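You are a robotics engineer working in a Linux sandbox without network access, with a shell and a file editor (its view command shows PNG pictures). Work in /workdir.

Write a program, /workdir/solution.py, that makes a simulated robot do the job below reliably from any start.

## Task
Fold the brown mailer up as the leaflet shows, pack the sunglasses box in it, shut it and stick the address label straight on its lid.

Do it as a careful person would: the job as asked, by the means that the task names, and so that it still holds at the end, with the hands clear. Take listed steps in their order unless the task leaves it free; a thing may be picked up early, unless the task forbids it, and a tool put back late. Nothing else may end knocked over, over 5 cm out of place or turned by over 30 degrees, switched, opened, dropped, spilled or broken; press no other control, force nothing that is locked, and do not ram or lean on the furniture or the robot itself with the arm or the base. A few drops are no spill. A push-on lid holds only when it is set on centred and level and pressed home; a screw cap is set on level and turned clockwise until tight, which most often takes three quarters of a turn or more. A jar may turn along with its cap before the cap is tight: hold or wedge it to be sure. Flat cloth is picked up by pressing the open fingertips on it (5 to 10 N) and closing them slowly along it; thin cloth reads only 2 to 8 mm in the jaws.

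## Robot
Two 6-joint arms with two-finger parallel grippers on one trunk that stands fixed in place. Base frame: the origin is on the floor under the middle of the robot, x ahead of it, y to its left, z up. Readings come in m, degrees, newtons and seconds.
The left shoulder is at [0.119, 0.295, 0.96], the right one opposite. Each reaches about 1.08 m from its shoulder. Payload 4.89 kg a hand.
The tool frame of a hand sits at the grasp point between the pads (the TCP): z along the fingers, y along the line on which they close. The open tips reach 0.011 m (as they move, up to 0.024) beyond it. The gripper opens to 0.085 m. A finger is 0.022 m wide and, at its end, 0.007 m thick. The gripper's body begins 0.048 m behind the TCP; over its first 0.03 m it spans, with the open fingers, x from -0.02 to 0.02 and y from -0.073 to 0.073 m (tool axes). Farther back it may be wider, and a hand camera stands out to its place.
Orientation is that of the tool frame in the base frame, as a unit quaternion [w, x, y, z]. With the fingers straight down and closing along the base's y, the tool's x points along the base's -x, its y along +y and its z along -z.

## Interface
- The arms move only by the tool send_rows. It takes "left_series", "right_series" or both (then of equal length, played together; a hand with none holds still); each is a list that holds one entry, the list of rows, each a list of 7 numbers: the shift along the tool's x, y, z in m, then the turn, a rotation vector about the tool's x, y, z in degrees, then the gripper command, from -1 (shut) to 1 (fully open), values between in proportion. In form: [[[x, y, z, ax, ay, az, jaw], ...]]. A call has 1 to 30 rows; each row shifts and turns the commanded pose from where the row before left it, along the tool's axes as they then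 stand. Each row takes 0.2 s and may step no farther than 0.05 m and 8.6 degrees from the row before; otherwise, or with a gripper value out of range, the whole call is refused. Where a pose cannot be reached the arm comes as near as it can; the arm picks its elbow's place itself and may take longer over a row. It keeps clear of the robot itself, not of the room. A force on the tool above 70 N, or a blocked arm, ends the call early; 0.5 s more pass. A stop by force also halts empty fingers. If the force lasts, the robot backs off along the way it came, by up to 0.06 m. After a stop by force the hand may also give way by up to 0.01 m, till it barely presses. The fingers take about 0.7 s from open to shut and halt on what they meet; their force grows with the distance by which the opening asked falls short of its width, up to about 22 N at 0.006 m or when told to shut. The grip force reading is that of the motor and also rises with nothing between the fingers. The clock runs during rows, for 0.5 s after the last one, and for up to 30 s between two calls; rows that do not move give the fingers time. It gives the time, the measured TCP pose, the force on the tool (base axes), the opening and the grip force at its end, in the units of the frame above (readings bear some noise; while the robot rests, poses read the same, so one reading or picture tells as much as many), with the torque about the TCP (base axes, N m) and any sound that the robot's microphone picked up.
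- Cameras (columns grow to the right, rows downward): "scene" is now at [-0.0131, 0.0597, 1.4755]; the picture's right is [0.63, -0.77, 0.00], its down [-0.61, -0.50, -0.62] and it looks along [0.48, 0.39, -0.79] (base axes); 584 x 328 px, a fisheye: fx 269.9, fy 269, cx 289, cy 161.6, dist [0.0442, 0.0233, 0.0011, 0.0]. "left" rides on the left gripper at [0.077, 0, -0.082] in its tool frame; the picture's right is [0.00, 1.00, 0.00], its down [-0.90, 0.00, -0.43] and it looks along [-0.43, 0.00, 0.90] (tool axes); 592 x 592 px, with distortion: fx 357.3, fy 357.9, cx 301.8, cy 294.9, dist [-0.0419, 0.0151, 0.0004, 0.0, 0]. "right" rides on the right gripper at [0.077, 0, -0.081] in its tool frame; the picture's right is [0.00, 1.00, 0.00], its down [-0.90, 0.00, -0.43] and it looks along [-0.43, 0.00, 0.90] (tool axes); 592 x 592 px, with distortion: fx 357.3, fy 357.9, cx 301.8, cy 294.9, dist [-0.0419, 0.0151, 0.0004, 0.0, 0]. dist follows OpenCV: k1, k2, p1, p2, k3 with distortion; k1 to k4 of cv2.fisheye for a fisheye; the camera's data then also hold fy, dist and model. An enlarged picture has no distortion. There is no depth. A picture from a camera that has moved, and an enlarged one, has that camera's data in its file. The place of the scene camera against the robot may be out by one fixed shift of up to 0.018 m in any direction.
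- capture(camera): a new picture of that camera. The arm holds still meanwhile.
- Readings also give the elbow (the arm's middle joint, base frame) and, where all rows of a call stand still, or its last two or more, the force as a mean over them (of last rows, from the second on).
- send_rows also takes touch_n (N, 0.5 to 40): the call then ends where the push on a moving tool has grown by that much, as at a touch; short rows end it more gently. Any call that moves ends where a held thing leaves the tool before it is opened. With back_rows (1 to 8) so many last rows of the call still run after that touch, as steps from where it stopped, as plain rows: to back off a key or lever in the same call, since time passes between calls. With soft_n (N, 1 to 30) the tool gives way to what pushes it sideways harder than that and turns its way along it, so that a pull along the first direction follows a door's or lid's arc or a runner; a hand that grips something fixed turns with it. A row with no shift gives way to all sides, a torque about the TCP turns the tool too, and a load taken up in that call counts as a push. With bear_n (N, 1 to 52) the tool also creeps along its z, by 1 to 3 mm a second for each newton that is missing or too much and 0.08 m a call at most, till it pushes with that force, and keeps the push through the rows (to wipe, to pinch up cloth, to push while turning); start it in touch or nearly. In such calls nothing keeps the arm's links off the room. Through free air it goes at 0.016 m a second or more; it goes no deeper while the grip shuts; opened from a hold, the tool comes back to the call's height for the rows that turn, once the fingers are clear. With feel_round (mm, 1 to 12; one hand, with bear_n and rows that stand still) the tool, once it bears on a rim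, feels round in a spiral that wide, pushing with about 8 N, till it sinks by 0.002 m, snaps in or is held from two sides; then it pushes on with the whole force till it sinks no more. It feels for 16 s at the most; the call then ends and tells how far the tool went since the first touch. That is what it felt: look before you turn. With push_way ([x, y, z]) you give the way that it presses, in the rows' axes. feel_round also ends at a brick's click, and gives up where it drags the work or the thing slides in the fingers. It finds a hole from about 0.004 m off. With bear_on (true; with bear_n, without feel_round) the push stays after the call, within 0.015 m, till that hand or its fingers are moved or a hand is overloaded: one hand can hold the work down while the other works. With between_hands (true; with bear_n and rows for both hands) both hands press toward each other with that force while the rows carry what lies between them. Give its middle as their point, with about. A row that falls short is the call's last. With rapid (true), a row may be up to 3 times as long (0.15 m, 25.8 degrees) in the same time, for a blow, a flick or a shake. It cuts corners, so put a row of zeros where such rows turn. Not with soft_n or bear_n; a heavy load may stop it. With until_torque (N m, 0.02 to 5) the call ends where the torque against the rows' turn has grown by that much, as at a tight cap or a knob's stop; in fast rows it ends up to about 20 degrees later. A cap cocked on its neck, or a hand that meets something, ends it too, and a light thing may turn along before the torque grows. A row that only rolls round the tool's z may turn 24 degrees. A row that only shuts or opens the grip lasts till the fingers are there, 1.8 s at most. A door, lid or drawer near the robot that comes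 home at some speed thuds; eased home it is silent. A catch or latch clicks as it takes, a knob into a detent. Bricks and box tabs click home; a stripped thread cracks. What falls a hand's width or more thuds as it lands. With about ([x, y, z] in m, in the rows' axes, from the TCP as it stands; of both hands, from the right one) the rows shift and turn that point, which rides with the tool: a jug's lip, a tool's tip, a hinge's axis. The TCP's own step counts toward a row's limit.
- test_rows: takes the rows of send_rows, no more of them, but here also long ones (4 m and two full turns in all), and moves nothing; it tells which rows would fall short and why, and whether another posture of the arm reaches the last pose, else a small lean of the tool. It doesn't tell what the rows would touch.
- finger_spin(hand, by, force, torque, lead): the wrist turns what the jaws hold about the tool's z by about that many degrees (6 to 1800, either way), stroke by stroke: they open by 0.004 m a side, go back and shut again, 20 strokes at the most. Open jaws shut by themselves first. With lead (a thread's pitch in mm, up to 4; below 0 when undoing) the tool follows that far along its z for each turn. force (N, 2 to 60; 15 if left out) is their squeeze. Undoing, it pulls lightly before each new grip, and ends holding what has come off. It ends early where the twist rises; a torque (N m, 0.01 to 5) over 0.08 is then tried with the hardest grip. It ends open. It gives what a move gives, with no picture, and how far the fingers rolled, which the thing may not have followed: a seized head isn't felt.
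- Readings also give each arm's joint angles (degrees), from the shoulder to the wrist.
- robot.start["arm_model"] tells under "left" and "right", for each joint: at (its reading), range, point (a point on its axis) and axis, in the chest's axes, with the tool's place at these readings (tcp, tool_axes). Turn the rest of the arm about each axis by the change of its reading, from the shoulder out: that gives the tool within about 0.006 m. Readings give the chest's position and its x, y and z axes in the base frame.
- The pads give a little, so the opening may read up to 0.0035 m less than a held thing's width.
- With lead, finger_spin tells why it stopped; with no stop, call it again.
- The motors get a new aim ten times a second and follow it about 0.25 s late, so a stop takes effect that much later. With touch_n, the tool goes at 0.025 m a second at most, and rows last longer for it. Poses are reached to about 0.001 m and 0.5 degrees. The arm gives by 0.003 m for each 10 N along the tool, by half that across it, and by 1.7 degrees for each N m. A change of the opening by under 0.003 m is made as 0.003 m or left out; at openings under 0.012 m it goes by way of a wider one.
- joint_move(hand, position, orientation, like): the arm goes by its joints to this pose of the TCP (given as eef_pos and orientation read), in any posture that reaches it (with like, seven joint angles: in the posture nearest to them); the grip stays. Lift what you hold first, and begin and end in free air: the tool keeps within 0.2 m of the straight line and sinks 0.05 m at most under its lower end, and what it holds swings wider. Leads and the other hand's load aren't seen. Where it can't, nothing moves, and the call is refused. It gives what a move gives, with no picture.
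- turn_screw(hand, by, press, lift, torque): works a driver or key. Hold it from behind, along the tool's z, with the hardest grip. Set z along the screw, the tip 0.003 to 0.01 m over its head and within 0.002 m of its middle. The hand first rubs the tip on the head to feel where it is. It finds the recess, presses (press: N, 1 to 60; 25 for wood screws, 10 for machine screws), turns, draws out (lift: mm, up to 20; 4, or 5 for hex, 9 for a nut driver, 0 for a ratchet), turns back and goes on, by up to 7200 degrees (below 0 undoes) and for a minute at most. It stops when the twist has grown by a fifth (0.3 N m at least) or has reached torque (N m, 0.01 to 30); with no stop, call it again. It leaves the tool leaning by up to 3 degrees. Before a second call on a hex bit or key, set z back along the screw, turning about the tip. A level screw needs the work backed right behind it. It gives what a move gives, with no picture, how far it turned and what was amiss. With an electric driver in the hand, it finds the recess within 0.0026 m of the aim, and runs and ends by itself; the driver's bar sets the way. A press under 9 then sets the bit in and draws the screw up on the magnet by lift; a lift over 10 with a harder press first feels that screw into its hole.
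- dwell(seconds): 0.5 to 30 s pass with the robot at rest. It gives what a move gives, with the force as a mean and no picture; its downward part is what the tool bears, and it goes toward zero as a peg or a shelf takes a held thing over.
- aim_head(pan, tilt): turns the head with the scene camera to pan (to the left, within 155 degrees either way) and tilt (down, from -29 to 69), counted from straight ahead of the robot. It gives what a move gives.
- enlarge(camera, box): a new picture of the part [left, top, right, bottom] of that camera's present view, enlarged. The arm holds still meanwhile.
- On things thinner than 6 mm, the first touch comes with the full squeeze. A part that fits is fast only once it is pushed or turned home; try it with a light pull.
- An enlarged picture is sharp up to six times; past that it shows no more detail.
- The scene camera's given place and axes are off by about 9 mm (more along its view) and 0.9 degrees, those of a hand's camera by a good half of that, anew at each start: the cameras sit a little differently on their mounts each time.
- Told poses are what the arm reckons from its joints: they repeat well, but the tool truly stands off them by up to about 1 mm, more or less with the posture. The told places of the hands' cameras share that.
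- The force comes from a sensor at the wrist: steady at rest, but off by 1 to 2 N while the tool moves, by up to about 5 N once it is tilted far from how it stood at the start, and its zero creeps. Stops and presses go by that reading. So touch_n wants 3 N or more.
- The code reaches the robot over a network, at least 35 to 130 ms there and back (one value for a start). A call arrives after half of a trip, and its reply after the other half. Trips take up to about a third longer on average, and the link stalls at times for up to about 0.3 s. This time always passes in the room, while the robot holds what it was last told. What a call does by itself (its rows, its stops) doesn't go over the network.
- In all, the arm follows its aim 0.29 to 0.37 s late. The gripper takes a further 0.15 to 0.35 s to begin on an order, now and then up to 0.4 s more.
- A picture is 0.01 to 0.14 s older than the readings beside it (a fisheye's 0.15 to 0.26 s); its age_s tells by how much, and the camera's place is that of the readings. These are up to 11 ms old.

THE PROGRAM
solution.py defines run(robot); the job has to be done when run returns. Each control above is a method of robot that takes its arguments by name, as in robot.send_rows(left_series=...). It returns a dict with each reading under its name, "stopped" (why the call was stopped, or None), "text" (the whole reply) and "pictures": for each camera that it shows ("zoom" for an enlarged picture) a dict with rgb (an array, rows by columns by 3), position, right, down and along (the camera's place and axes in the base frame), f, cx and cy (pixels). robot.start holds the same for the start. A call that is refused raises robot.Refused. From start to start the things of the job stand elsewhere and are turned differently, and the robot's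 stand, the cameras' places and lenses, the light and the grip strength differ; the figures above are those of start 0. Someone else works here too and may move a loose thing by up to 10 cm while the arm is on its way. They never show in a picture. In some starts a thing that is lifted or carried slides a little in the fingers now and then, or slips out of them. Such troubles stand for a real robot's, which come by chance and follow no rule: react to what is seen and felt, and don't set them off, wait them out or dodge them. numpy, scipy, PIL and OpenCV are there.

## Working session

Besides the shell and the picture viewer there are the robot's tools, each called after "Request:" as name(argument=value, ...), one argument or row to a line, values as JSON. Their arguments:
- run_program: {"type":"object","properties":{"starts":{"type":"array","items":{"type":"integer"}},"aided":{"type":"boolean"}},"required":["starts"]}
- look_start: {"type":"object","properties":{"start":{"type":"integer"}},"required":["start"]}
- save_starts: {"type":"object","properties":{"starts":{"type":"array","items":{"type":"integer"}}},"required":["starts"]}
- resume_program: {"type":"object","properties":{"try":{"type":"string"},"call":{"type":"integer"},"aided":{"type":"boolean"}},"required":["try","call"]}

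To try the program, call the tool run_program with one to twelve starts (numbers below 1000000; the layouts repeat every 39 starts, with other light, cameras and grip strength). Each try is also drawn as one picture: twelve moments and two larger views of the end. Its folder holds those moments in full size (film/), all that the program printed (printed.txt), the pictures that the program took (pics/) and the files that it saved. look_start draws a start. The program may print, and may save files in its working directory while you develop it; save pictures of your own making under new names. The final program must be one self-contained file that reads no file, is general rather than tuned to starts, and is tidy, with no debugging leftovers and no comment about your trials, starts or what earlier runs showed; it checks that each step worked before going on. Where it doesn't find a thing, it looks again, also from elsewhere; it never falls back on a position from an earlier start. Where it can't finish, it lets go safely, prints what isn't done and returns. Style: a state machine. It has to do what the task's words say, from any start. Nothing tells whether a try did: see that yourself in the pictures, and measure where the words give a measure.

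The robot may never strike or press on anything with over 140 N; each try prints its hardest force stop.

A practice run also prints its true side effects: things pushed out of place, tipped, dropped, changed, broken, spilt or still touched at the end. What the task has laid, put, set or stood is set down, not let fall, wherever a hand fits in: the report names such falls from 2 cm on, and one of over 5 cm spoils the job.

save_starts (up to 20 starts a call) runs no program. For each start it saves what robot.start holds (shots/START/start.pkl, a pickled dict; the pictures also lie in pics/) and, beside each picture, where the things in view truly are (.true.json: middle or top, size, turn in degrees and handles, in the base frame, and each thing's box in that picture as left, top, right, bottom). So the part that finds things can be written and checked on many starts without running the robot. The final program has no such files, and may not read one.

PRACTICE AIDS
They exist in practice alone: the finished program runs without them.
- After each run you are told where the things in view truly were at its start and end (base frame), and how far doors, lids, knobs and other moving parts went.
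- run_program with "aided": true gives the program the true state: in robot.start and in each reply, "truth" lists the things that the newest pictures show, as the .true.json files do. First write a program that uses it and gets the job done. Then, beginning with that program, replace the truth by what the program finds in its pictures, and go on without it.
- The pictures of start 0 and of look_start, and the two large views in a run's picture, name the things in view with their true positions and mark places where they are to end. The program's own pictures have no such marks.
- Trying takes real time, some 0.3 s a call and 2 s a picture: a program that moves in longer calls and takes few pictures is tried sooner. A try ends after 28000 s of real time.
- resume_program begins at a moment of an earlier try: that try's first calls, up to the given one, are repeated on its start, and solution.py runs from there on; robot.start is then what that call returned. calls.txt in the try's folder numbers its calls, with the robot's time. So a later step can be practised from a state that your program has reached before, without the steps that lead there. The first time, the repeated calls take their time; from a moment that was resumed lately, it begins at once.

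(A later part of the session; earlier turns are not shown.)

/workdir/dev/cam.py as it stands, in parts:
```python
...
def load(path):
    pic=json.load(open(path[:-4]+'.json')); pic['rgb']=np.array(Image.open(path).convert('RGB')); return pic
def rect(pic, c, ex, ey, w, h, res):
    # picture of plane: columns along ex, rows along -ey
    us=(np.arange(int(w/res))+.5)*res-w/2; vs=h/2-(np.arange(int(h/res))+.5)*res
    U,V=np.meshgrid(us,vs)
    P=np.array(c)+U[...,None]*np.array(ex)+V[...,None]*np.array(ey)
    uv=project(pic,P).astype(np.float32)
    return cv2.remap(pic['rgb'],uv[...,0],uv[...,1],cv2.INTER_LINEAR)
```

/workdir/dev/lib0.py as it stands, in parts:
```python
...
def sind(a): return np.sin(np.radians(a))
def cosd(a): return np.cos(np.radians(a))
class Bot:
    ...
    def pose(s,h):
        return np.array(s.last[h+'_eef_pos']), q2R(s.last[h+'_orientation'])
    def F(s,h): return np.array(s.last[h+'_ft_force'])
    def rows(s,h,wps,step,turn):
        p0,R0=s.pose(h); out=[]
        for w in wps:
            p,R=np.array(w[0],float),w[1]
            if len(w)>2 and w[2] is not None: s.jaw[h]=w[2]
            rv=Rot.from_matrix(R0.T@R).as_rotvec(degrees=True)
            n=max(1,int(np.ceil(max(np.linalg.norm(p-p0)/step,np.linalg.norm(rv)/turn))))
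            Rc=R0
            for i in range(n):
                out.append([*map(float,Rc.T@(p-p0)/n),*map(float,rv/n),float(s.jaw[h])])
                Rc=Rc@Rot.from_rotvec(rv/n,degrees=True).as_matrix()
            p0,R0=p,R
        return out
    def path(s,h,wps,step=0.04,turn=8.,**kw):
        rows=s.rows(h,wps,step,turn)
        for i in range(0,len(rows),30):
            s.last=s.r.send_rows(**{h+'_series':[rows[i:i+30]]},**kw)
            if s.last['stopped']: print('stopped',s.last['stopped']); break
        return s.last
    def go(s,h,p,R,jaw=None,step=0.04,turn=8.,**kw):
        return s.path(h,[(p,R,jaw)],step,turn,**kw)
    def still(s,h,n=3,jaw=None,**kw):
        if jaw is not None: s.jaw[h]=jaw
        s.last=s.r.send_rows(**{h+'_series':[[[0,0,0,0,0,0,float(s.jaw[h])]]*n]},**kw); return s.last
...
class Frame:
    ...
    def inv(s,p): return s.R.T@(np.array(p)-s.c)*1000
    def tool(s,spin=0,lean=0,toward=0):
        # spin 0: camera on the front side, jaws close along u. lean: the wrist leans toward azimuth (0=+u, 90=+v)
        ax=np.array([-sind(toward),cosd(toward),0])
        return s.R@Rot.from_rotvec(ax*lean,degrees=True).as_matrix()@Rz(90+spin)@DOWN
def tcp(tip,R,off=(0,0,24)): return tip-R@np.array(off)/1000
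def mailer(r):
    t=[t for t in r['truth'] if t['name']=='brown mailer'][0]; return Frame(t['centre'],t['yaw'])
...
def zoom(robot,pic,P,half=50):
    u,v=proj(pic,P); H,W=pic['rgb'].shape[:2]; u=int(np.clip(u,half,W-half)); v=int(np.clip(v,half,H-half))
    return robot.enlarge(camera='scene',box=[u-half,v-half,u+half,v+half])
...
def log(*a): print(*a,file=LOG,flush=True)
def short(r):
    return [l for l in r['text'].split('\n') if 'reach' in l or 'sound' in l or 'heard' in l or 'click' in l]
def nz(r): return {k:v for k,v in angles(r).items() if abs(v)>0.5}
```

```bash
cd /workdir; python3 - <<'EOF'
import sys; sys.path.insert(0,'dev')
from cam import *
d='runs/007_start8/pics/'
out=[]
for f,w,res,cz in (('008_zoom',.2,.0004,.06),('014_zoom',.2,.0004,.06),('020_zoom',.2,.0004,.06),('027_zoom',.08,.00016,0),('015_zoom',.08,.00016,0),('021_zoom',.08,.00016,0)):
    p=load(d+f+'.png')
    im=rect(p,[.55,-.2+(0.011 if cz==0 else 0),1+cz],[-1,0,0],[0,0,1],w,w,res).astype(float)
    im=(255*(im/255)**0.5).astype(np.uint8)
    st=0.02 if w>.1 else 0.01
    for u in np.arange(-w/2,w/2,st):
        x=int((u+w/2)/res); cv2.line(im,(x,0),(x,500),(255,0,0),1); cv2.putText(im,'%d'%round(u*1000),(x+2,12),0,0.4,(0,0,255))
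        y=int((w/2-u)/res); cv2.line(im,(0,y),(500,y),(255,0,0),1); cv2.putText(im,'%d'%round((u+cz)*1000),(2,y-2),0,0.4,(0,0,255))
    out.append(cv2.resize(im,(500,500)))
Image.fromarray(np.vstack([np.hstack(out[:3]),np.hstack(out[3:])])).save('/tmp/m.png')
EOF
```

```text
(no output)
```

View /tmp/m.png

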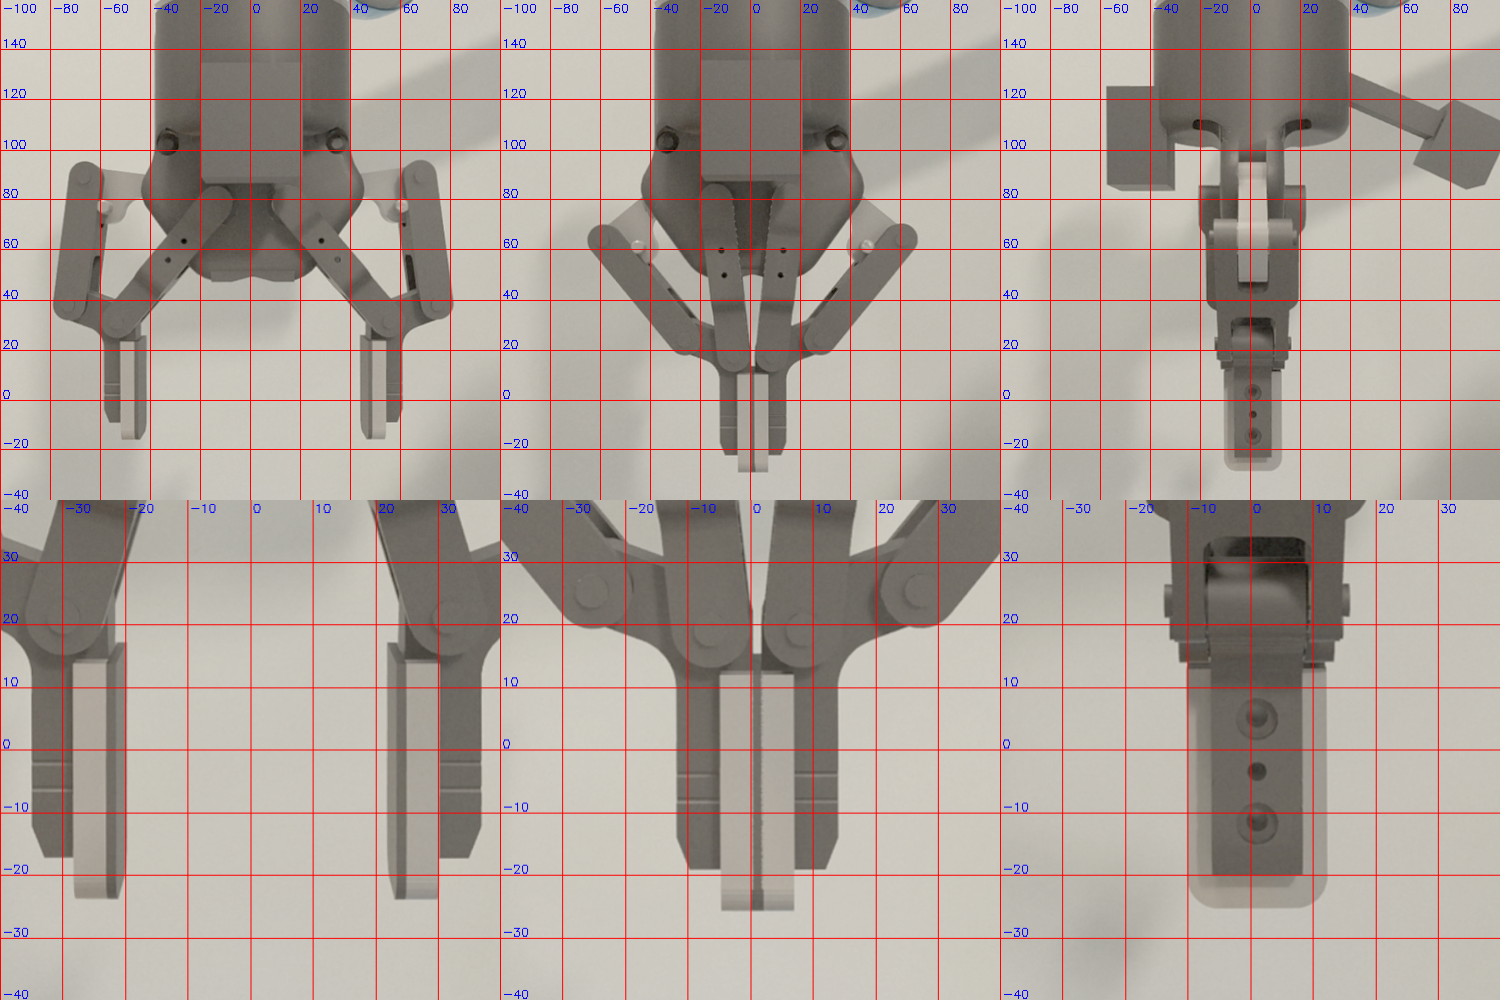

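```bash
cd /workdir
python3 - <<'EOF'
s=open('dev/lib0.py').read()
s=s.replace("p0,R0=s.pose(h); out=[]","p0,R0=s.cmd[h]; out=[]")
s=s.replace("            p0,R0=p,R\n        return out","            p0,R0=p,R\n        s.cmd[h]=(p0,R0)\n        return out")
s=s.replace("if s.last['stopped']: print('stopped',s.last['stopped']); break","if s.last['stopped'] or 'out of reach' in s.last['text']:\n                log('  stop:',(s.last['stopped'] or '')[:70],short(s.last)); s.cmd[h]=s.pose(h); break")
open('dev/lib0.py','w').write(s)
EOF
cat dev/lib0.py > solution.py; cat >> solution.py <<'EOF'
def run(robot):
    b=Bot(robot); M=mailer(robot.start); pic=robot.start['pictures']['scene']
    RL=M.tool(0,40,185)
    b.go('left',tcp(M.p(-50,25,120),RL),RL,-1)
    b.go('left',tcp(M.p(-50,25,15),RL),RL,-1)
    b.go('left',tcp(M.p(-50,25,-5),RL),RL,-1,step=0.004,touch_n=5)
    b.still('left',5,bear_n=15,bear_on=True,push_way=list(map(float,RL.T@[0,0,-1])))
    RR=M.tool(90,0,0)
    tip=lambda: M.inv(b.pose('right')[0]+RR@[0,0,.024]).round(1)
    def to(u,v,w,n=2,**k):
        b.go('right',tcp(M.p(u,v,w),RR),RR,**k)
        if n: b.still('right',n)
        log((u,round(v,1),round(w,1)),tip(),b.F('right'),b.F('left'),nz(b.last))
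    b.go('right',tcp(M.p(50,-140,100),RR),RR,-1)
    for w in (10,2,1,0,-1,-2,-2,0,0.7): to(50,-140,w)
    zoom(robot,pic,M.p(0,0,0))
    for v in (-132,-130,-129,-128,-127,-126,-125): 
        to(50,v,0.5)
        if abs(b.F('right')[0])>5: break
    v0=v
    for a in (2,5,10,15,20,30):
        to(50,v0+63*(1-cosd(a)),0.5+63*sind(a),step=0.003)
    r=zoom(robot,pic,M.p(0,0,0)); log(nz(r))
    if not nz(r): return
    for v in (-100,-90,-80,-68,-58,-48):
        to(50,v,32,step=0.005)
        to(50,-135,32,step=0.01)
        to(50,-135,5,0,step=0.01)
        to(50,v,32,0,step=0.005)
    to(50,-135,32,step=0.01)
    r=zoom(robot,pic,M.p(0,0,0)); log(nz(r))
    for i in range(3):
        r=robot.dwell(seconds=10); log(nz(r))
EOF
```

```text
(no output)
```

Request:
run_program(
  starts=[8],
  aided=true,
)

```text
start 8: the program ran to its end; ended at 148 s after 93 calls; force stops 0; side effects: po mailer is still touched; picture: runs/008_start8/film.png
truly, at the start (base frame, m): brown mailer middle [0.677, -0.15, 0.741], turned -100.0 degrees; sunglasses box middle [0.575, -0.433, 0.758], turned -67.0 degrees; brown mailer inside top [0.681, -0.151, 0.743], turned -100.0 degrees; address label middle [0.786, -0.449, 0.815], turned -65.0 degrees; brown mailer left front ear middle [0.61, -0.016, 0.741], turned to -0.0 degrees (shut 90.0, open 0.0); brown mailer left wall top middle [0.705, 0.012, 0.741], turned to 0.0 degrees (shut 90.0, open 0.0); brown mailer left outer wall middle [0.699, -0.022, 0.741], turned to -0.0 degrees (shut 90.0, open 0.0); ear grip middle [0.663, 0.143, 0.764], turned -90.0 degrees; brown mailer left inner wall middle [0.711, 0.046, 0.741], turned to 0.0 degrees (shut 90.0, open 0.0); brow pad middle [0.593, 0.143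, 0.754], turned -90.0 degrees; side shield middle [0.737, 0.143, 0.772], turned -90.0 degrees; brown mailer front wall middle [0.588, -0.135, 0.741], turned to 0.0 degrees (shut 90.0, open 0.0); left sport temple middle [0.816, 0.149, 0.816], turned -90.0 degrees; brown mailer left back ear middle [0.786, -0.046, 0.741], turned to 0.0 degrees (shut 90.0, open 0.0); ear grip middle [0.663, 0.229, 0.764], turned -90.0 degrees; brow pad middle [0.593, 0.229, 0.754], turned -90.0 degrees
truly, at the end (base frame, m): brown mailer middle [0.678, -0.151, 0.741], turned -100.0 degrees; sunglasses box middle [0.575, -0.433, 0.758], turned -67.0 degrees; brown mailer inside top [0.682, -0.151, 0.743], turned -100.0 degrees; address label middle [0.786, -0.449, 0.815], turned -65.0 degrees; brown mailer left outer wall middle [0.7, -0.022, 0.742], turned to 0.0 degrees (shut 90.0, open 0.0); brown mailer front wall middle [0.589, -0.136, 0.742], turned to 0.9 degrees (shut 90.0, open 0.0); brown mailer left back ear middle [0.786, -0.046, 0.741], turned to 0.0 degrees (shut 90.0, open 0.0); brown mailer back wall middle [0.767, -0.166, 0.741], turned to 0.0 degrees (shut 90.0, open 0.0); brown mailer right front ear middle [0.57, -0.255, 0.742], turned to -0.0 degrees (shut 90.0, open 0.0); brown mailer left wall top middle [0.705, 0.012, 0.742], turned to -0.0 degrees (shut 90.0, open 0.0); brown mailer left front ear middle [0.61, -0.016, 0.742], turned to -0.0 degrees (shut 90.0, open 0.0); brown mailer left inner wall middle [0.711, 0.046, 0.742], turned to -0.0 degrees (shut 90.0, open 0.0); brown mailer left lid wing middle [0.874, -0.072, 0.741], turned to 0.0 degrees (shut 90.0, open 0.0); brown mailer right outer wall middle [0.656, -0.279, 0.741], turned to -0.0 degrees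 (shut 90.0, open 0.0); brown mailer lid middle [0.855, -0.18, 0.741], turned to -0.0 degrees (shut 90.0, open 0.0); brown mailer right wall top middle [0.651, -0.313, 0.741], turned to 0.0 degrees (shut 90.0, open 0.0)
truly, parts that move: brown mailer left front ear turns from 90 (shut) to 0 (open) degrees: -0 at the start, -0 to -0 on the way, -0 at the end; brown mailer left wall top turns from 90 (shut) to 0 (open) degrees: 0 at the start, 0 to 0 on the way, -0 at the end; brown mailer left outer wall turns from 90 (shut) to 0 (open) degrees: -0 at the start, -0 to -0 on the way, 0 at the end; brown mailer left inner wall turns from 90 (shut) to 0 (open) degrees: 0 at the start, 0 to 0 on the way, -0 at the end; brown mailer front wall turns from 90 (shut) to 0 (open) degrees: 0 at the start, 0 to 1.6 on the way, 0.9 at the end; brown mailer left back ear turns from 90 (shut) to 0 (open) degrees: 0 at the start, 0 to 0 on the way, 0 at the end; brown mailer back wall turns from 90 (shut) to 0 (open) degrees: -0 at the start, -0 to -0 on the way, 0 at the end; brown mailer left lid wing turns from 90 (shut) to 0 (open) degrees: 0 at the start, 0 to 0 on the way, 0 at the end
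```

```bash
cd /workdir; d=$(ls -d runs/*/ | tail -1); ls $d/pics | grep png | tr '\n' ' '; cat $d/log.txt
```

```text
000_left.png 000_right.png 000_scene.png 028_zoom.png 060_zoom.png 109_zoom.png   stop: stopped in row 5 (left hand): the force on the tool changed by as much []
(50, -140, 10) [  49.9 -140.9   10. ] [ 0.1 -0.8 -0.2] [-3.7  2.5 15.6] {}
(50, -140, 2) [  50.  -140.7    1.9] [-0.6 -1.1  0.2] [-3.8  2.6 15.4] {}
(50, -140, 1) [  49.7 -141.1    1.1] [-0.2 -0.8  0.5] [-3.7  2.4 15.5] {}
(50, -140, 0) [  50.2 -140.2    0.4] [-0.2 -0.7  0. ] [-3.4  2.6 15.3] {}
(50, -140, -1) [  50.1 -140.4    0.1] [ 1.  -0.9  2. ] [-3.7  2.5 15.9] {}
(50, -140, -2) [  50.1 -140.4    0.1] [ 0.4 -1.3  4.8] [-3.6  2.6 15. ] {}
(50, -140, -2) [  50.1 -140.4    0.1] [ 0.6 -1.3  4.7] [-3.   2.4 15.2] {}
(50, -140, 0) [  50.  -140.6    0.5] [-0.3 -1.1 -0.1] [-3.2  2.6 15.5] {}
(50, -140, 0.7) [  50.  -140.6    0.5] [-1.  -0.6  0.3] [-3.2  2.3 15.5] {}
(50, -132, 0.5) [  49.7 -132.3    0.4] [-0.9 -0.9 -0.7] [-3.3  2.5 15.5] {}
(50, -130, 0.5) [  50.1 -130.7    0.9] [-0.8 -0.6  0. ] [-3.4  2.3 15.4] {}
(50, -129, 0.5) [  50.1 -129.4    0.4] [-0.2 -0.5  0.7] [-3.3  2.2 15.6] {}
(50, -128, 0.5) [  50.3 -128.6    0.6] [-0.7 -0.1  0.4] [-3.4  2.4 15.4] {}
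(50, -127, 0.5) [  50.4 -127.9    1.2] [-1.1 -0.1 -0.5] [-3.3  2.2 15.5] {}
(50, -126, 0.5) [  50.7 -126.6    0.4] [-2.   0.  -0.3] [-2.9  2.3 15.5] {}
(50, -125, 0.5) [  50.8 -126.3    0.5] [-3.5  0.3 -0.3] [-1.1 -0.8 14.5] {}
(50, np.float64(-125.0), np.float64(2.7)) [  50.5 -126.2    2.4] [-4.2 -1.6 -1. ] [-1.2 -0.6 14.9] {'front wall': 1.6}
(50, np.float64(-124.8), np.float64(6.0)) [  50.4 -125.     5.9] [-0.2 -0.7 -0.1] [-1.  -0.4 14.4] {'front wall': 0.9}
(50, np.float64(-124.0), np.float64(11.4)) [  50.7 -124.4   11.6] [-0.2 -0.8 -0.7] [-1.1 -0.9 14.8] {'front wall': 0.9}
(50, np.float64(-122.9), np.float64(16.8)) [  49.8 -123.5   16.1] [-0.8 -0.8 -0.6] [-0.8 -0.5 14.7] {'front wall': 0.9}
(50, np.float64(-121.2), np.float64(22.0)) [  50.2 -122.    21.8] [-0.5 -0.8 -0.9] [-0.9 -0.8 14.8] {'front wall': 0.9}
(50, np.float64(-116.6), np.float64(32.0)) [  49.8 -116.7   32.1] [-0.8 -0.5 -0.3] [-0.7 -0.5 14.5] {'front wall': 0.9}
{'front wall': 0.9}
(50, -100, 32) [  50.2 -100.4   31.5] [-1.8 -0.7 -0.4] [-1.  -0.4 14.5] {'front wall': 0.9}
(50, -135, 32) [  50.1 -135.9   32.3] [-0.2 -0.7 -0.1] [-0.8 -0.6 14.7] {'front wall': 0.9}
(50, -135, 5) [  50.2 -136.2    5.3] [-0.7 -0.3  0.3] [-1.1 -0.2 15.1] {'front wall': 0.9}
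(50, -100, 32) [  50.1 -100.4   31.8] [-0.4 -0.9 -0.6] [-1.1 -0.5 15. ] {'front wall': 0.9}
(50, -90, 32) [ 50.1 -90.9  31.6] [-1.2 -0.5  0.5] [-0.8 -0.4 14.8] {'front wall': 0.9}
(50, -135, 32) [  50.4 -135.4   31.8] [-0.2 -0.5  0.4] [-0.8 -0.6 14.9] {'front wall': 0.9}
(50, -135, 5) [  50.7 -136.     4.7] [ 0.2 -0.1 -0.1] [-1.1 -0.7 15. ] {'front wall': 0.9}
(50, -90, 32) [ 50.3 -90.5  32.1] [-0.4 -0.8  0.1] [-0.9 -0.5 14.6] {'front wall': 0.9}
(50, -80, 32) [ 49.9 -80.2  32.7] [-0.9 -1.1  0.1] [-1.1 -0.5 14.8] {'front wall': 0.9}
(50, -135, 32) [  49.9 -135.7   32. ] [ 0.5 -0.3 -0.2] [-0.9 -0.1 14.5] {'front wall': 0.9}
(50, -135, 5) [  50.2 -136.2    5. ] [-0.8  0.4 -0.1] [-0.7 -0.4 14.8] {'front wall': 0.9}
(50, -80, 32) [ 50.4 -81.3  32.7] [-1.  -0.4 -0.1] [-1.1 -0.4 14.8] {'front wall': 0.9}
(50, -68, 32) [ 50.6 -69.1  32.7] [-0.5 -0.8 -0.4] [-0.7 -0.6 14.5] {'front wall': 0.9}
(50, -135, 32) [  50.  -136.2   32.6] [ 0.  -0.8 -0.2] [-0.7 -0.4 14.9] {'front wall': 0.9}
(50, -135, 5) [  50.6 -136.     5.8] [-0.2 -0.7  0.2] [-0.5 -0.7 14.9] {'front wall': 0.9}
(50, -68, 32) [ 50.2 -68.9  33.2] [-0.6 -1.3 -0.3] [-1.2 -0.2 15.7] {'front wall': 0.9}
(50, -58, 32) [ 50.2 -59.   32.2] [-1.5 -1.2 -0.3] [-0.9 -0.5 14.7] {'front wall': 0.9}
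(50, -135, 32) [  50.3 -136.    32.1] [ 0.4 -0.6 -0.2] [-0.6 -0.1 14.8] {'front wall': 0.9}
(50, -135, 5) [  50.4 -135.9    5.9] [ 0.  -0.1  0.7] [-1.  -0.4 15.1] {'front wall': 0.9}
(50, -58, 32) [ 50.2 -58.7  32.8] [-0.6 -0.3 -0.1] [-0.7 -0.3 14.8] {'front wall': 0.9}
(50, -48, 32) [ 50.  -48.9  33.2] [-1.  -0.1 -0.2] [-0.8 -0.5 14.6] {'front wall': 0.9}
(50, -135, 32) [  50.1 -136.4   32.7] [ 0.5 -0.6 -0.2] [-0.8 -0.3 14.6] {'front wall': 0.9}
(50, -135, 5) [  50.5 -136.7    6. ] [0.1 0.1 0.2] [-1.  -0.3 14.9] {'front wall': 0.9}
(50, -48, 32) [ 50.1 -48.5  32.6] [-1.1 -0.7 -0.2] [-1.1  0.  14.9] {'front wall': 0.9}
(50, -135, 32) [  50.3 -136.6   32.5] [ 0.  -0.7  0.1] [-0.8 -0.2 14.8] {'front wall': 0.9}
{'front wall': 0.9}
{'front wall': 0.9}
{'front wall': 0.9}
{'front wall': 0.9}
```

```bash
cd /workdir; cat dev/lib0.py > solution.py; cat >> solution.py <<'EOF'
def run(robot):
    b=Bot(robot); M=mailer(robot.start); pic=robot.start['pictures']['scene']
    RL=M.tool(0,40,170)
    b.go('left',tcp(M.p(-20,35,120),RL),RL,-1)
    b.go('left',tcp(M.p(-20,35,15),RL),RL,-1)
    b.go('left',tcp(M.p(-20,35,-5),RL),RL,-1,step=0.004,touch_n=5)
    b.still('left',8,bear_n=25,bear_on=True,push_way=list(map(float,RL.T@[0,0,-1])))
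    RR=M.tool(90,8,-90)
    s=np.sign((RR.T@M.R[:,1])[1]); off=[0,-s*21.5,22.5]
    tip=lambda: M.inv(b.pose('right')[0]+RR@off/1000).round(1)
    def rep(x): log(x,tip(),b.F('right'),b.F('left'),nz(b.last))
    def to(u,v,w,n=2,**k):
        b.go('right',tcp(M.p(u,v,w),RR,off),RR,**k)
        if n: b.still('right',n)
        rep((u,round(v,1),round(w,1)))
    b.go('right',tcp(M.p(25,-130,100),RR,off),RR,0)
    for w in (10,2,1,0): to(25,-130,w)
    zoom(robot,pic,M.p(0,0,0))
    way=list(map(float,RR.T@M.R[:,1]))
    b.still('right',8,bear_n=8,push_way=way); rep('bear')
    up=RR.T@[0,0,0.001]
    for k in range(3):
        b.last=robot.send_rows(right_series=[[[*map(float,up),0,0,0,0]]*4],bear_n=8,push_way=way); rep('lift')
    r=zoom(robot,pic,M.p(0,0,0)); log(nz(r))
    if nz(r).get('front wall',0)<8: return
    b.cmd['right']=b.pose('right')
    t=tip(); to(25,t[1]-5,t[2]); to(25,t[1]-5,90); b.still('right',4,-1)
    RR=M.tool(90,25,-80); off=[0,0,24]
    to(45,-150,90,0); to(45,-150,8,0)
    for v,w in ((-110,8),(-90,25),(-75,35),(-63,40),(-53,42),(-43,42),(-33,40),(-23,36)):
        to(45,v,w,step=0.005)
        to(45,-125,8,step=0.01)
    r=zoom(robot,pic,M.p(0,0,0)); log(nz(r))
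    for i in range(3):
        r=robot.dwell(seconds=10); log(nz(r))
EOF
```

```text
(no output)
```

Request:
run_program(
  starts=[8],
  aided=true,
)

```text
start 8: the program ran to its end; ended at 128 s after 62 calls; force stops 0; side effects: po mailer is still touched; picture: runs/009_start8/film.png
truly, at the start (base frame, m): brown mailer middle [0.677, -0.15, 0.741], turned -100.0 degrees; sunglasses box middle [0.575, -0.433, 0.758], turned -67.0 degrees; brown mailer inside top [0.681, -0.151, 0.743], turned -100.0 degrees; address label middle [0.786, -0.449, 0.815], turned -65.0 degrees; brown mailer left front ear middle [0.61, -0.016, 0.741], turned to -0.0 degrees (shut 90.0, open 0.0); brown mailer left wall top middle [0.705, 0.012, 0.741], turned to 0.0 degrees (shut 90.0, open 0.0); brown mailer left outer wall middle [0.699, -0.022, 0.741], turned to -0.0 degrees (shut 90.0, open 0.0); ear grip middle [0.663, 0.143, 0.764], turned -90.0 degrees; brown mailer left inner wall middle [0.711, 0.046, 0.741], turned to 0.0 degrees (shut 90.0, open 0.0); brow pad middle [0.593, 0.143, 0.754], turned -90.0 degrees; side shield middle [0.737, 0.143, 0.772], turned -90.0 degrees; brown mailer front wall middle [0.588, -0.135, 0.741], turned to 0.0 degrees (shut 90.0, open 0.0); left sport temple middle [0.816, 0.149, 0.816], turned -90.0 degrees; brown mailer left back ear middle [0.786, -0.046, 0.741], turned to 0.0 degrees (shut 90.0, open 0.0); ear grip middle [0.663, 0.229, 0.764], turned -90.0 degrees; brow pad middle [0.593, 0.229, 0.754], turned -90.0 degrees
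truly, at the end (base frame, m): brown mailer middle [0.68, -0.151, 0.741], turned -100.0 degrees; sunglasses box middle [0.575, -0.433, 0.758], turned -67.0 degrees; brown mailer inside top [0.684, -0.152, 0.743], turned -100.0 degrees; address label middle [0.786, -0.449, 0.815], turned -65.0 degrees; brown mailer back wall middle [0.77, -0.166, 0.741], turned to 0.0 degrees (shut 90.0, open 0.0); brown mailer front wall middle [0.591, -0.136, 0.742], turned to -0.0 degrees (shut 90.0, open 0.0); brown mailer right front ear middle [0.572, -0.256, 0.742], turned to -0.0 degrees (shut 90.0, open 0.0); brown mailer left back ear middle [0.788, -0.046, 0.742], turned to 0.0 degrees (shut 90.0, open 0.0); brown mailer left outer wall middle [0.702, -0.023, 0.742], turned to 0.0 degrees (shut 90.0, open 0.0); brown mailer left wall top middle [0.707, 0.012, 0.742], turned to -0.0 degrees (shut 90.0, open 0.0); brown mailer lid middle [0.857, -0.181, 0.741], turned to -0.0 degrees (shut 90.0, open 0.0); brown mailer left front ear middle [0.612, -0.017, 0.741], turned to 0.0 degrees (shut 90.0, open 0.0); brown mailer left lid wing middle [0.876, -0.072, 0.742], turned to 0.0 degrees (shut 90.0, open 0.0); brown mailer right outer wall middle [0.659, -0.279, 0.742], turned to 0.0 degrees (shut 90.0, open 0.0); brown mailer right back ear middle [0.748, -0.285, 0.742], turned to 0.0 degrees (shut 90.0, open 0.0); brown mailer left inner wall middle [0.713, 0.046, 0.742], turned to -0.0 degrees (shut 90.0, open 0.0)
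truly, parts that move: brown mailer left front ear turns from 90 (shut) to 0 (open) degrees: -0 at the start, -0 to -0 on the way, 0 at the end; brown mailer left wall top turns from 90 (shut) to 0 (open) degrees: 0 at the start, 0 to 0 on the way, -0 at the end; brown mailer left outer wall turns from 90 (shut) to 0 (open) degrees: -0 at the start, -0 to -0 on the way, 0 at the end; brown mailer left inner wall turns from 90 (shut) to 0 (open) degrees: 0 at the start, 0 to 0 on the way, -0 at the end; brown mailer front wall turns from 90 (shut) to 0 (open) degrees: 0 at the start, 0 to 8.6 on the way, -0 at the end; brown mailer left back ear turns from 90 (shut) to 0 (open) degrees: 0 at the start, 0 to 0 on the way, 0 at the end; brown mailer back wall turns from 90 (shut) to 0 (open) degrees: -0 at the start, -0 to -0 on the way, 0 at the end; brown mailer lid turns from 90 (shut) to 0 (open) degrees: -0 at the start, -0 to -0 on the way, -0 at the end
```

```bash
cd /workdir; d=$(ls -d runs/*/ | tail -1); ls $d/pics | grep png | tr '\n' ' '; cat $d/log.txt
```

```text
000_left.png 000_right.png 000_scene.png 017_zoom.png 023_zoom.png 073_zoom.png   stop: stopped in row 5 (left hand): the force on the tool changed by as much []
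(25, -130, 10) [  24.9 -130.4   10.1] [-1.1 -1.6  0.9] [-8.8  2.1 26. ] {}
(25, -130, 2) [  24.8 -130.9    2.4] [-0.4 -1.6  0.4] [-8.2  1.8 25.8] {}
(25, -130, 1) [  25.  -130.4    0.8] [-0.6 -1.4  1. ] [-8.2  2.1 25.7] {}
(25, -130, 0) [  24.9 -130.8    0.4] [ 0.1 -1.3  2.2] [-8.2  1.7 25.6] {}
bear [  25.4 -121.3    0.5] [-1.   0.3  2.4] [-7.7  1.5 25.6] {}
lift [  25.2 -118.6    3.1] [-3.3 -0.3 -0.2] [-5.   2.9 25. ] {'front wall': 2.1}
lift [  25.1 -117.3    6.3] [-6.5 -1.7 -0.8] [-3.9  2.5 24.8] {'front wall': 5.1}
lift [  25.3 -116.3   10.2] [-5.4 -1.6 -2. ] [-2.1  2.4 24.3] {'front wall': 8.6}
{'front wall': 8.6}
(25, np.float64(-121.3), np.float64(10.2)) [  25.2 -119.    11.5] [-0.8 -1.4 -0.4] [-2.2  2.1 24.2] {}
(25, np.float64(-121.3), 90) [  25.1 -118.5   91. ] [-0.9 -1.  -0.1] [-2.1  2.3 24.4] {}
(45, -150, 90) [  45.  -147.3   90.3] [-0.5 -1.8  1.4] [-1.7  2.6 24.1] {}
(45, -150, 8) [  44.8 -147.4    7.9] [-0.9 -1.8  1.4] [-2.2  2.3 24.4] {}
(45, -110, 8) [  44.6 -107.     8.4] [-1.1 -1.5  0.8] [-1.9  1.7 24.5] {}
(45, -125, 8) [  44.4 -121.9    8. ] [-0.3 -1.9  1.6] [-1.9  2.  24.3] {}
(45, -90, 25) [ 44.1 -86.7  25.7] [-1.  -2.2  0.5] [-1.6  1.9 24.3] {}
(45, -125, 8) [  44.5 -121.6    8.5] [ 0.1 -2.6  1.3] [-1.7  1.8 24.6] {}
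(45, -75, 35) [ 45.  -72.5  35.5] [-1.9 -2.2  0. ] [-1.9  1.8 24.4] {}
(45, -125, 8) [  44.8 -121.6    8.4] [-0.8 -2.4  1.4] [-1.7  2.  24.2] {}
(45, -63, 40) [ 44.4 -59.3  41. ] [-1.2 -2.6  0.8] [-1.6  1.8 24.5] {}
(45, -125, 8) [  44.8 -121.3    8. ] [-0.1 -2.6  1.4] [-1.6  1.7 24.3] {}
(45, -53, 42) [ 44.3 -49.5  43. ] [-1.3 -2.3  1.2] [-1.7  1.9 24.1] {}
(45, -125, 8) [  44.5 -121.6    8.9] [-1.1 -2.1  1.8] [-1.6  1.8 24.2] {}
(45, -43, 42) [ 44.  -40.4  42.3] [-1.6 -2.   0.9] [-1.3  1.6 24.2] {}
(45, -125, 8) [  43.9 -122.7    8.2] [-0.1 -1.6  1.2] [-1.4  1.5 24.3] {}
(45, -33, 40) [ 44.7 -31.4  39.9] [-1.  -2.5  1.4] [-1.3  1.5 24.4] {}
(45, -125, 8) [  44.4 -123.     6.6] [ 0.  -2.3  1.2] [-1.3  1.4 24.2] {}
(45, -23, 36) [ 45.7 -22.   34.9] [-1.  -1.6  0.6] [-1.4  1.6 24.2] {}
(45, -125, 8) [  44.6 -123.8    6.3] [-0.1 -2.3  1.3] [-1.1  1.3 24.2] {}
{}
{}
{}
{}
```

```bash
cd /workdir; cat dev/lib0.py > solution.py; cat >> solution.py <<'EOF'
def run(robot):
    b=Bot(robot); M=mailer(robot.start); pic=robot.start['pictures']['scene']
    RL=M.tool(0,40,170)
    b.go('left',tcp(M.p(-40,40,120),RL),RL,-1)
    b.go('left',tcp(M.p(-40,40,15),RL),RL,-1)
    b.go('left',tcp(M.p(-40,40,-5),RL),RL,-1,step=0.004,touch_n=5)
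    b.still('left',8,bear_n=25,bear_on=True,push_way=list(map(float,RL.T@[0,0,-1])))
    RR=M.tool(90,8,-90)
    s=np.sign((RR.T@M.R[:,1])[1]); off=[0,-s*42.5,11]
    tip=lambda: M.inv(b.pose('right')[0]+b.pose('right')[1]@off/1000).round(1)
    def rep(x): log(x,tip(),b.F('right'),b.last['right_ft_torque'],b.F('left'),nz(b.last))
    def to(u,v,w,n=3,**k):
        b.go('right',tcp(M.p(u,v,w),RR,off),RR,**k)
        if n: b.still('right',n); rep((u,round(float(v),1),round(float(w),1)))
    b.go('right',tcp(M.p(40,-126,100),RR,off),RR,1)
    for w in (10,1,0): to(40,-126,w)
    zoom(robot,pic,M.p(0,0,0))
    way=list(map(float,RR.T@M.R[:,1]))
    b.still('right',8,bear_n=8,push_way=way); rep('bear')
    up=RR.T@[0,0,0.001]
    for k in range(6):
        b.last=robot.send_rows(right_series=[[[*map(float,up),0,0,0,0][:6]+[1]]*4],bear_n=8,push_way=way); rep('lift')
        if nz(b.last).get('front wall',0)>25: break
    r=zoom(robot,pic,M.p(0,0,0)); log(nz(r))
    if nz(r).get('front wall',0)<8: return
    b.cmd['right']=b.pose('right')
    H=mailer(r); hv=M.inv(H.p(40,-59,0))[1]
    t=tip()
    for a in (45,60,75,90,105,120,135,150):
        RR=M.tool(90,max(-30,8-max(0,a-60)*0.4),-90)
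        if a<=90: to(40,hv-(1.5+(20*cosd(a)+0)/1)/max(sind(a),.1)-0,20,step=0.005) if 0 else None
        r_=45 if a>80 else 30
        v,w=hv-r_*cosd(a)-1.5*sind(a),1.5+r_*sind(a)-1.5*cosd(a)
        to(40,v,w,step=0.005)
        RR=M.tool(90,8,-90)
        to(40,hv-58,8,step=0.01)
    r=zoom(robot,pic,M.p(0,0,0)); log(nz(r))
    for i in range(3):
        r=robot.dwell(seconds=10); log(nz(r))
EOF
```

```text
(no output)
```

Request:
run_program(
  starts=[8],
  aided=true,
)

```text
start 8: the program ran to its end; ended at 28 s after 20 calls; force stops 0; side effects: po mailer is still touched; picture: runs/010_start8/film.png
truly, at the start (base frame, m): brown mailer middle [0.677, -0.15, 0.741], turned -100.0 degrees; sunglasses box middle [0.575, -0.433, 0.758], turned -67.0 degrees; brown mailer inside top [0.681, -0.151, 0.743], turned -100.0 degrees; address label middle [0.786, -0.449, 0.815], turned -65.0 degrees; brown mailer left front ear middle [0.61, -0.016, 0.741], turned to -0.0 degrees (shut 90.0, open 0.0); brown mailer left wall top middle [0.705, 0.012, 0.741], turned to 0.0 degrees (shut 90.0, open 0.0); brown mailer left outer wall middle [0.699, -0.022, 0.741], turned to -0.0 degrees (shut 90.0, open 0.0); ear grip middle [0.663, 0.143, 0.764], turned -90.0 degrees; brown mailer left inner wall middle [0.711, 0.046, 0.741], turned to 0.0 degrees (shut 90.0, open 0.0); brow pad middle [0.593, 0.143, 0.754], turned -90.0 degrees; side shield middle [0.737, 0.143, 0.772], turned -90.0 degrees; brown mailer front wall middle [0.588, -0.135, 0.741], turned to 0.0 degrees (shut 90.0, open 0.0); left sport temple middle [0.816, 0.149, 0.816], turned -90.0 degrees; brown mailer left back ear middle [0.786, -0.046, 0.741], turned to 0.0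 degrees (shut 90.0, open 0.0); ear grip middle [0.663, 0.229, 0.764], turned -90.0 degrees; brow pad middle [0.593, 0.229, 0.754], turned -90.0 degrees
truly, at the end (base frame, m): brown mailer middle [0.681, -0.151, 0.741], turned -99.0 degrees; sunglasses box middle [0.575, -0.433, 0.758], turned -67.0 degrees; brown mailer inside top [0.685, -0.152, 0.743], turned -99.0 degrees; address label middle [0.786, -0.449, 0.815], turned -65.0 degrees; brown mailer front wall middle [0.592, -0.137, 0.742], turned to 0.0 degrees (shut 90.0, open 0.0); brown mailer back wall middle [0.77, -0.165, 0.741], turned to 0.0 degrees (shut 90.0, open 0.0); brown mailer left back ear middle [0.787, -0.045, 0.742], turned to 0.0 degrees (shut 90.0, open 0.0); brown mailer left outer wall middle [0.701, -0.023, 0.742], turned to 0.2 degrees (shut 90.0, open 0.0); brown mailer right front ear middle [0.574, -0.257, 0.742], turned to 0.1 degrees (shut 90.0, open 0.0); brown mailer left wall top middle [0.706, 0.012, 0.742], turned to -0.0 degrees (shut 90.0, open 0.0); brown mailer right outer wall middle [0.661, -0.28, 0.742], turned to 0.1 degrees (shut 90.0, open 0.0); brown mailer left front ear middle [0.611, -0.018, 0.742], turned to -0.0 degrees (shut 90.0, open 0.0); brown mailer right wall top middle [0.655, -0.314, 0.742], turned to -0.0 degrees (shut 90.0, open 0.0); brown mailer lid middle [0.858, -0.179, 0.742], turned to 0.0 degrees (shut 90.0, open 0.0); brown mailer left lid wing middle [0.876, -0.07, 0.742], turned to 0.0 degrees (shut 90.0, open 0.0); brown mailer left inner wall middle [0.711, 0.046, 0.742], turned to -0.0 degrees (shut 90.0, open 0.0)
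truly, parts that move: brown mailer left front ear turns from 90 (shut) to 0 (open) degrees: -0 at the start, -0 to -0 on the way, -0 at the end; brown mailer left wall top turns from 90 (shut) to 0 (open) degrees: 0 at the start, 0 to 0 on the way, -0 at the end; brown mailer left outer wall turns from 90 (shut) to 0 (open) degrees: -0 at the start, -0 to 0.2 on the way, 0.2 at the end; brown mailer left inner wall turns from 90 (shut) to 0 (open) degrees: 0 at the start, 0 to 0 on the way, -0 at the end; brown mailer front wall turns from 90 (shut) to 0 (open) degrees: 0 at the start, 0 to 8.8 on the way, 0 at the end; brown mailer left back ear turns from 90 (shut) to 0 (open) degrees: 0 at the start, 0 to 0 on the way, 0 at the end; brown mailer back wall turns from 90 (shut) to 0 (open) degrees: -0 at the start, -0 to 1.3 on the way, 0 at the end; brown mailer lid turns from 90 (shut) to 0 (open) degrees: -0 at the start, -0 to -0 on the way, 0 at the end
```

```bash
cd /workdir; d=$(ls -d runs/*/ | tail -1); ls $d/pics | grep png | tr '\n' ' '; cat $d/log.txt
```

```text
000_left.png 000_right.png 000_scene.png 014_zoom.png 024_zoom.png   stop: stopped in row 5 (left hand): the force on the tool changed by as much []
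(40, -126.0, 10.0) [  39.6 -126.8   10.6] [-0.9 -1.1  0.6] [0.16, -0.11, 0.05] [-8.   1.  24.4] {}
(40, -126.0, 1.0) [  39.7 -127.3    1.7] [-0.9 -1.   0.7] [0.14, -0.1, 0.05] [-7.5  1.4 24.3] {}
(40, -126.0, 0.0) [  39.8 -126.9    0.6] [-1.  -1.   0.6] [0.13, -0.17, 0.04] [-7.4  0.9 24.5] {}
bear [  40.1 -119.8    0.6] [-2.4  0.3  1.6] [0.15, 0.0, 0.0] [-6.9  0.8 23.9] {}
lift [  40.6 -117.7    3.9] [-5.9 -2.1 -0.3] [0.08, -0.07, 0.14] [-4.5  2.5 25.1] {'front wall': 2.7}
lift [  41. -117.    7.] [-6.3 -2.1 -1.7] [0.12, -0.09, 0.13] [-1.6  1.1 24.4] {'front wall': 5.5}
lift [  41.8 -115.8   11. ] [-7.3 -2.5 -0.3] [0.17, 0.01, 0.16] [-0.5  0.6 24.2] {'front wall': 7.7}
lift [  41.3 -115.    15. ] [-6.4 -2.2 -1.8] [0.09, -0.09, 0.14] [ 0.2  0.3 24.7] {'front wall': 8.8, 'back wall': 1.3}
lift [  39.6 -112.4   20.5] [-0.1 -0.5 -0.2] [0.07, -0.02, 0.01] [ 0.3  0.8 23.8] {}
lift [  39.8 -104.    24.3] [-0.6 -1.  -0.1] [0.13, -0.07, 0.02] [-0.1  0.8 24.1] {}
{}
```

```bash
cd /workdir; python3 - <<'EOF'
s=open('solution.py').read()
s=s.replace("M.p(-40,40,","M.p(-10,-5,").replace("RL=M.tool(0,40,170)","RL=M.tool(0,45,170)").replace("bear_n=25","bear_n=30")
s=s.replace("M.p(40,-126","M.p(25,-126").replace("to(40,","to(25,")
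s=s.replace("b.still('right',8,bear_n=8,push_way=way)","b.still('right',14,bear_n=14,push_way=way)")
s=s.replace("up=RR.T@[0,0,0.001]","up=RR.T@[0,0,0.002]").replace("+[1]]*4],bear_n=8","+[1]]*3],bear_n=14")
open('solution.py','w').write(s)
EOF
```

```text
(no output)
```

Request:
run_program(
  starts=[8],
  aided=true,
)

```text
start 8: the program ran to its end; ended at 29 s after 20 calls; force stops 0; side effects: po mailer is still touched; picture: runs/011_start8/film.png
truly, at the start (base frame, m): brown mailer middle [0.677, -0.15, 0.741], turned -100.0 degrees; sunglasses box middle [0.575, -0.433, 0.758], turned -67.0 degrees; brown mailer inside top [0.681, -0.151, 0.743], turned -100.0 degrees; address label middle [0.786, -0.449, 0.815], turned -65.0 degrees; brown mailer left front ear middle [0.61, -0.016, 0.741], turned to -0.0 degrees (shut 90.0, open 0.0); brown mailer left wall top middle [0.705, 0.012, 0.741], turned to 0.0 degrees (shut 90.0, open 0.0); brown mailer left outer wall middle [0.699, -0.022, 0.741], turned to -0.0 degrees (shut 90.0, open 0.0); ear grip middle [0.663, 0.143, 0.764], turned -90.0 degrees; brown mailer left inner wall middle [0.711, 0.046, 0.741], turned to 0.0 degrees (shut 90.0, open 0.0); brow pad middle [0.593, 0.143, 0.754], turned -90.0 degrees; side shield middle [0.737, 0.143, 0.772], turned -90.0 degrees; brown mailer front wall middle [0.588, -0.135, 0.741], turned to 0.0 degrees (shut 90.0, open 0.0); left sport temple middle [0.816, 0.149, 0.816], turned -90.0 degrees; brown mailer left back ear middle [0.786, -0.046, 0.741], turned to 0.0 degrees (shut 90.0, open 0.0); ear grip middle [0.663, 0.229, 0.764], turned -90.0 degrees; brow pad middle [0.593, 0.229, 0.754], turned -90.0 degrees
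truly, at the end (base frame, m): brown mailer middle [0.683, -0.15, 0.741], turned -99.0 degrees; sunglasses box middle [0.575, -0.433, 0.758], turned -67.0 degrees; brown mailer inside top [0.687, -0.151, 0.743], turned -99.0 degrees; brown mailer front wall middle [0.594, -0.137, 0.744], turned to 5.3 degrees (shut 90.0, open 0.0); brown mailer back wall middle [0.773, -0.163, 0.742], turned to 0.0 degrees (shut 90.0, open 0.0); brown mailer left outer wall middle [0.702, -0.021, 0.742], turned to 0.1 degrees (shut 90.0, open 0.0); brown mailer right front ear middle [0.577, -0.257, 0.744], turned to 0.0 degrees (shut 90.0, open 0.0); brown mailer left front ear middle [0.613, -0.017, 0.744], turned to 0.0 degrees (shut 90.0, open 0.0); brown mailer right outer wall middle [0.664, -0.279, 0.742], turned to 0.1 degrees (shut 90.0, open 0.0); brown mailer left back ear middle [0.789, -0.043, 0.742], turned to 0.1 degrees (shut 90.0, open 0.0); brown mailer left wall top middle [0.708, 0.013, 0.742], turned to -0.0 degrees (shut 90.0, open 0.0); brown mailer right wall top middle [0.659, -0.313, 0.742], turned to -0.0 degrees (shut 90.0, open 0.0); brown mailer left inner wall middle [0.713, 0.047, 0.742], turned to -0.0 degrees (shut 90.0, open 0.0); brown mailer right back ear middle [0.753, -0.283, 0.742], turned to 0.0 degrees (shut 90.0, open 0.0); brown mailer lid middle [0.861, -0.177, 0.742], turned to -0.0 degrees (shut 90.0, open 0.0); brown mailer right inner wall middle [0.654, -0.347, 0.742], turned to -0.0 degrees (shut 90.0, open 0.0)
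truly, parts that move: brown mailer left front ear turns from 90 (shut) to 0 (open) degrees: -0 at the start, -0 to -0 on the way, 0 at the end; brown mailer left wall top turns from 90 (shut) to 0 (open) degrees: 0 at the start, 0 to 0 on the way, -0 at the end; brown mailer left outer wall turns from 90 (shut) to 0 (open) degrees: -0 at the start, -0 to 0.1 on the way, 0.1 at the end; brown mailer left inner wall turns from 90 (shut) to 0 (open) degrees: 0 at the start, 0 to 0 on the way, -0 at the end; brown mailer front wall turns from 90 (shut) to 0 (open) degrees: 0 at the start, 0 to 20.3 on the way, 5.3 at the end; brown mailer left back ear turns from 90 (shut) to 0 (open) degrees: 0 at the start, 0 to 0.1 on the way, 0.1 at the end; brown mailer back wall turns from 90 (shut) to 0 (open) degrees: -0 at the start, -0 to -0 on the way, 0 at the end; brown mailer right outer wall turns from 90 (shut) to 0 (open) degrees: -0 at the start, -0 to 0.1 on the way, 0.1 at the end
```

```bash
cd /workdir; d=$(ls -d runs/*/ | tail -1); ls $d/pics | grep png | tr '\n' ' '; cat $d/log.txt
```

```text
000_left.png 000_right.png 000_scene.png 014_zoom.png 024_zoom.png   stop: stopped in row 5 (left hand): the force on the tool changed by as much []
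(25, -126.0, 10.0) [  25.1 -126.4   10.2] [ 0.1 -1.   0.4] [0.14, 0.02, 0.03] [-6.   0.5 28.2] {}
(25, -126.0, 1.0) [  25.3 -126.1    0.6] [-0.1 -1.4  0.5] [0.16, 0.0, 0.06] [-5.9  0.7 28.5] {}
(25, -126.0, 0.0) [  25.3 -125.7    0.5] [-1.  -0.6  1.4] [0.14, 0.03, 0.03] [-5.4  0.3 28.6] {}
bear [  26.4 -115.8    0.6] [-13.2  -0.4   5.3] [0.2, 0.25, 0.2] [ 0.1  2.6 28.5] {}
lift [  26.6 -114.7    4.3] [-11.    0.1  -0.4] [0.09, 0.03, 0.15] [ 0.9  2.5 28.6] {'front wall': 3.3}
lift [  27.  -113.    10.9] [-10.7  -0.7  -0.9] [0.11, 0.01, 0.16] [ 3.3  3.2 30.1] {'front wall': 9.3}
lift [  26.8 -111.8   16.4] [-10.3  -0.5  -1.6] [0.14, -0.06, 0.14] [ 2.9  3.2 30. ] {'front wall': 14.3}
lift [  26.7 -109.8   22.6] [-8.1 -0.9 -1.9] [0.13, 0.06, 0.14] [ 3.   3.3 30.1] {'front wall': 20.3}
lift [  25.8 -104.    29.9] [-0.7 -0.6  0.2] [0.08, -0.09, 0.01] [ 2.8  3.9 30.2] {'front wall': 5.3}
lift [ 25.7 -93.6  36.2] [-0.7 -1.3 -0.2] [0.19, -0.08, 0.04] [ 2.8  3.7 30.6] {'front wall': 5.3}
{'front wall': 5.3}
```

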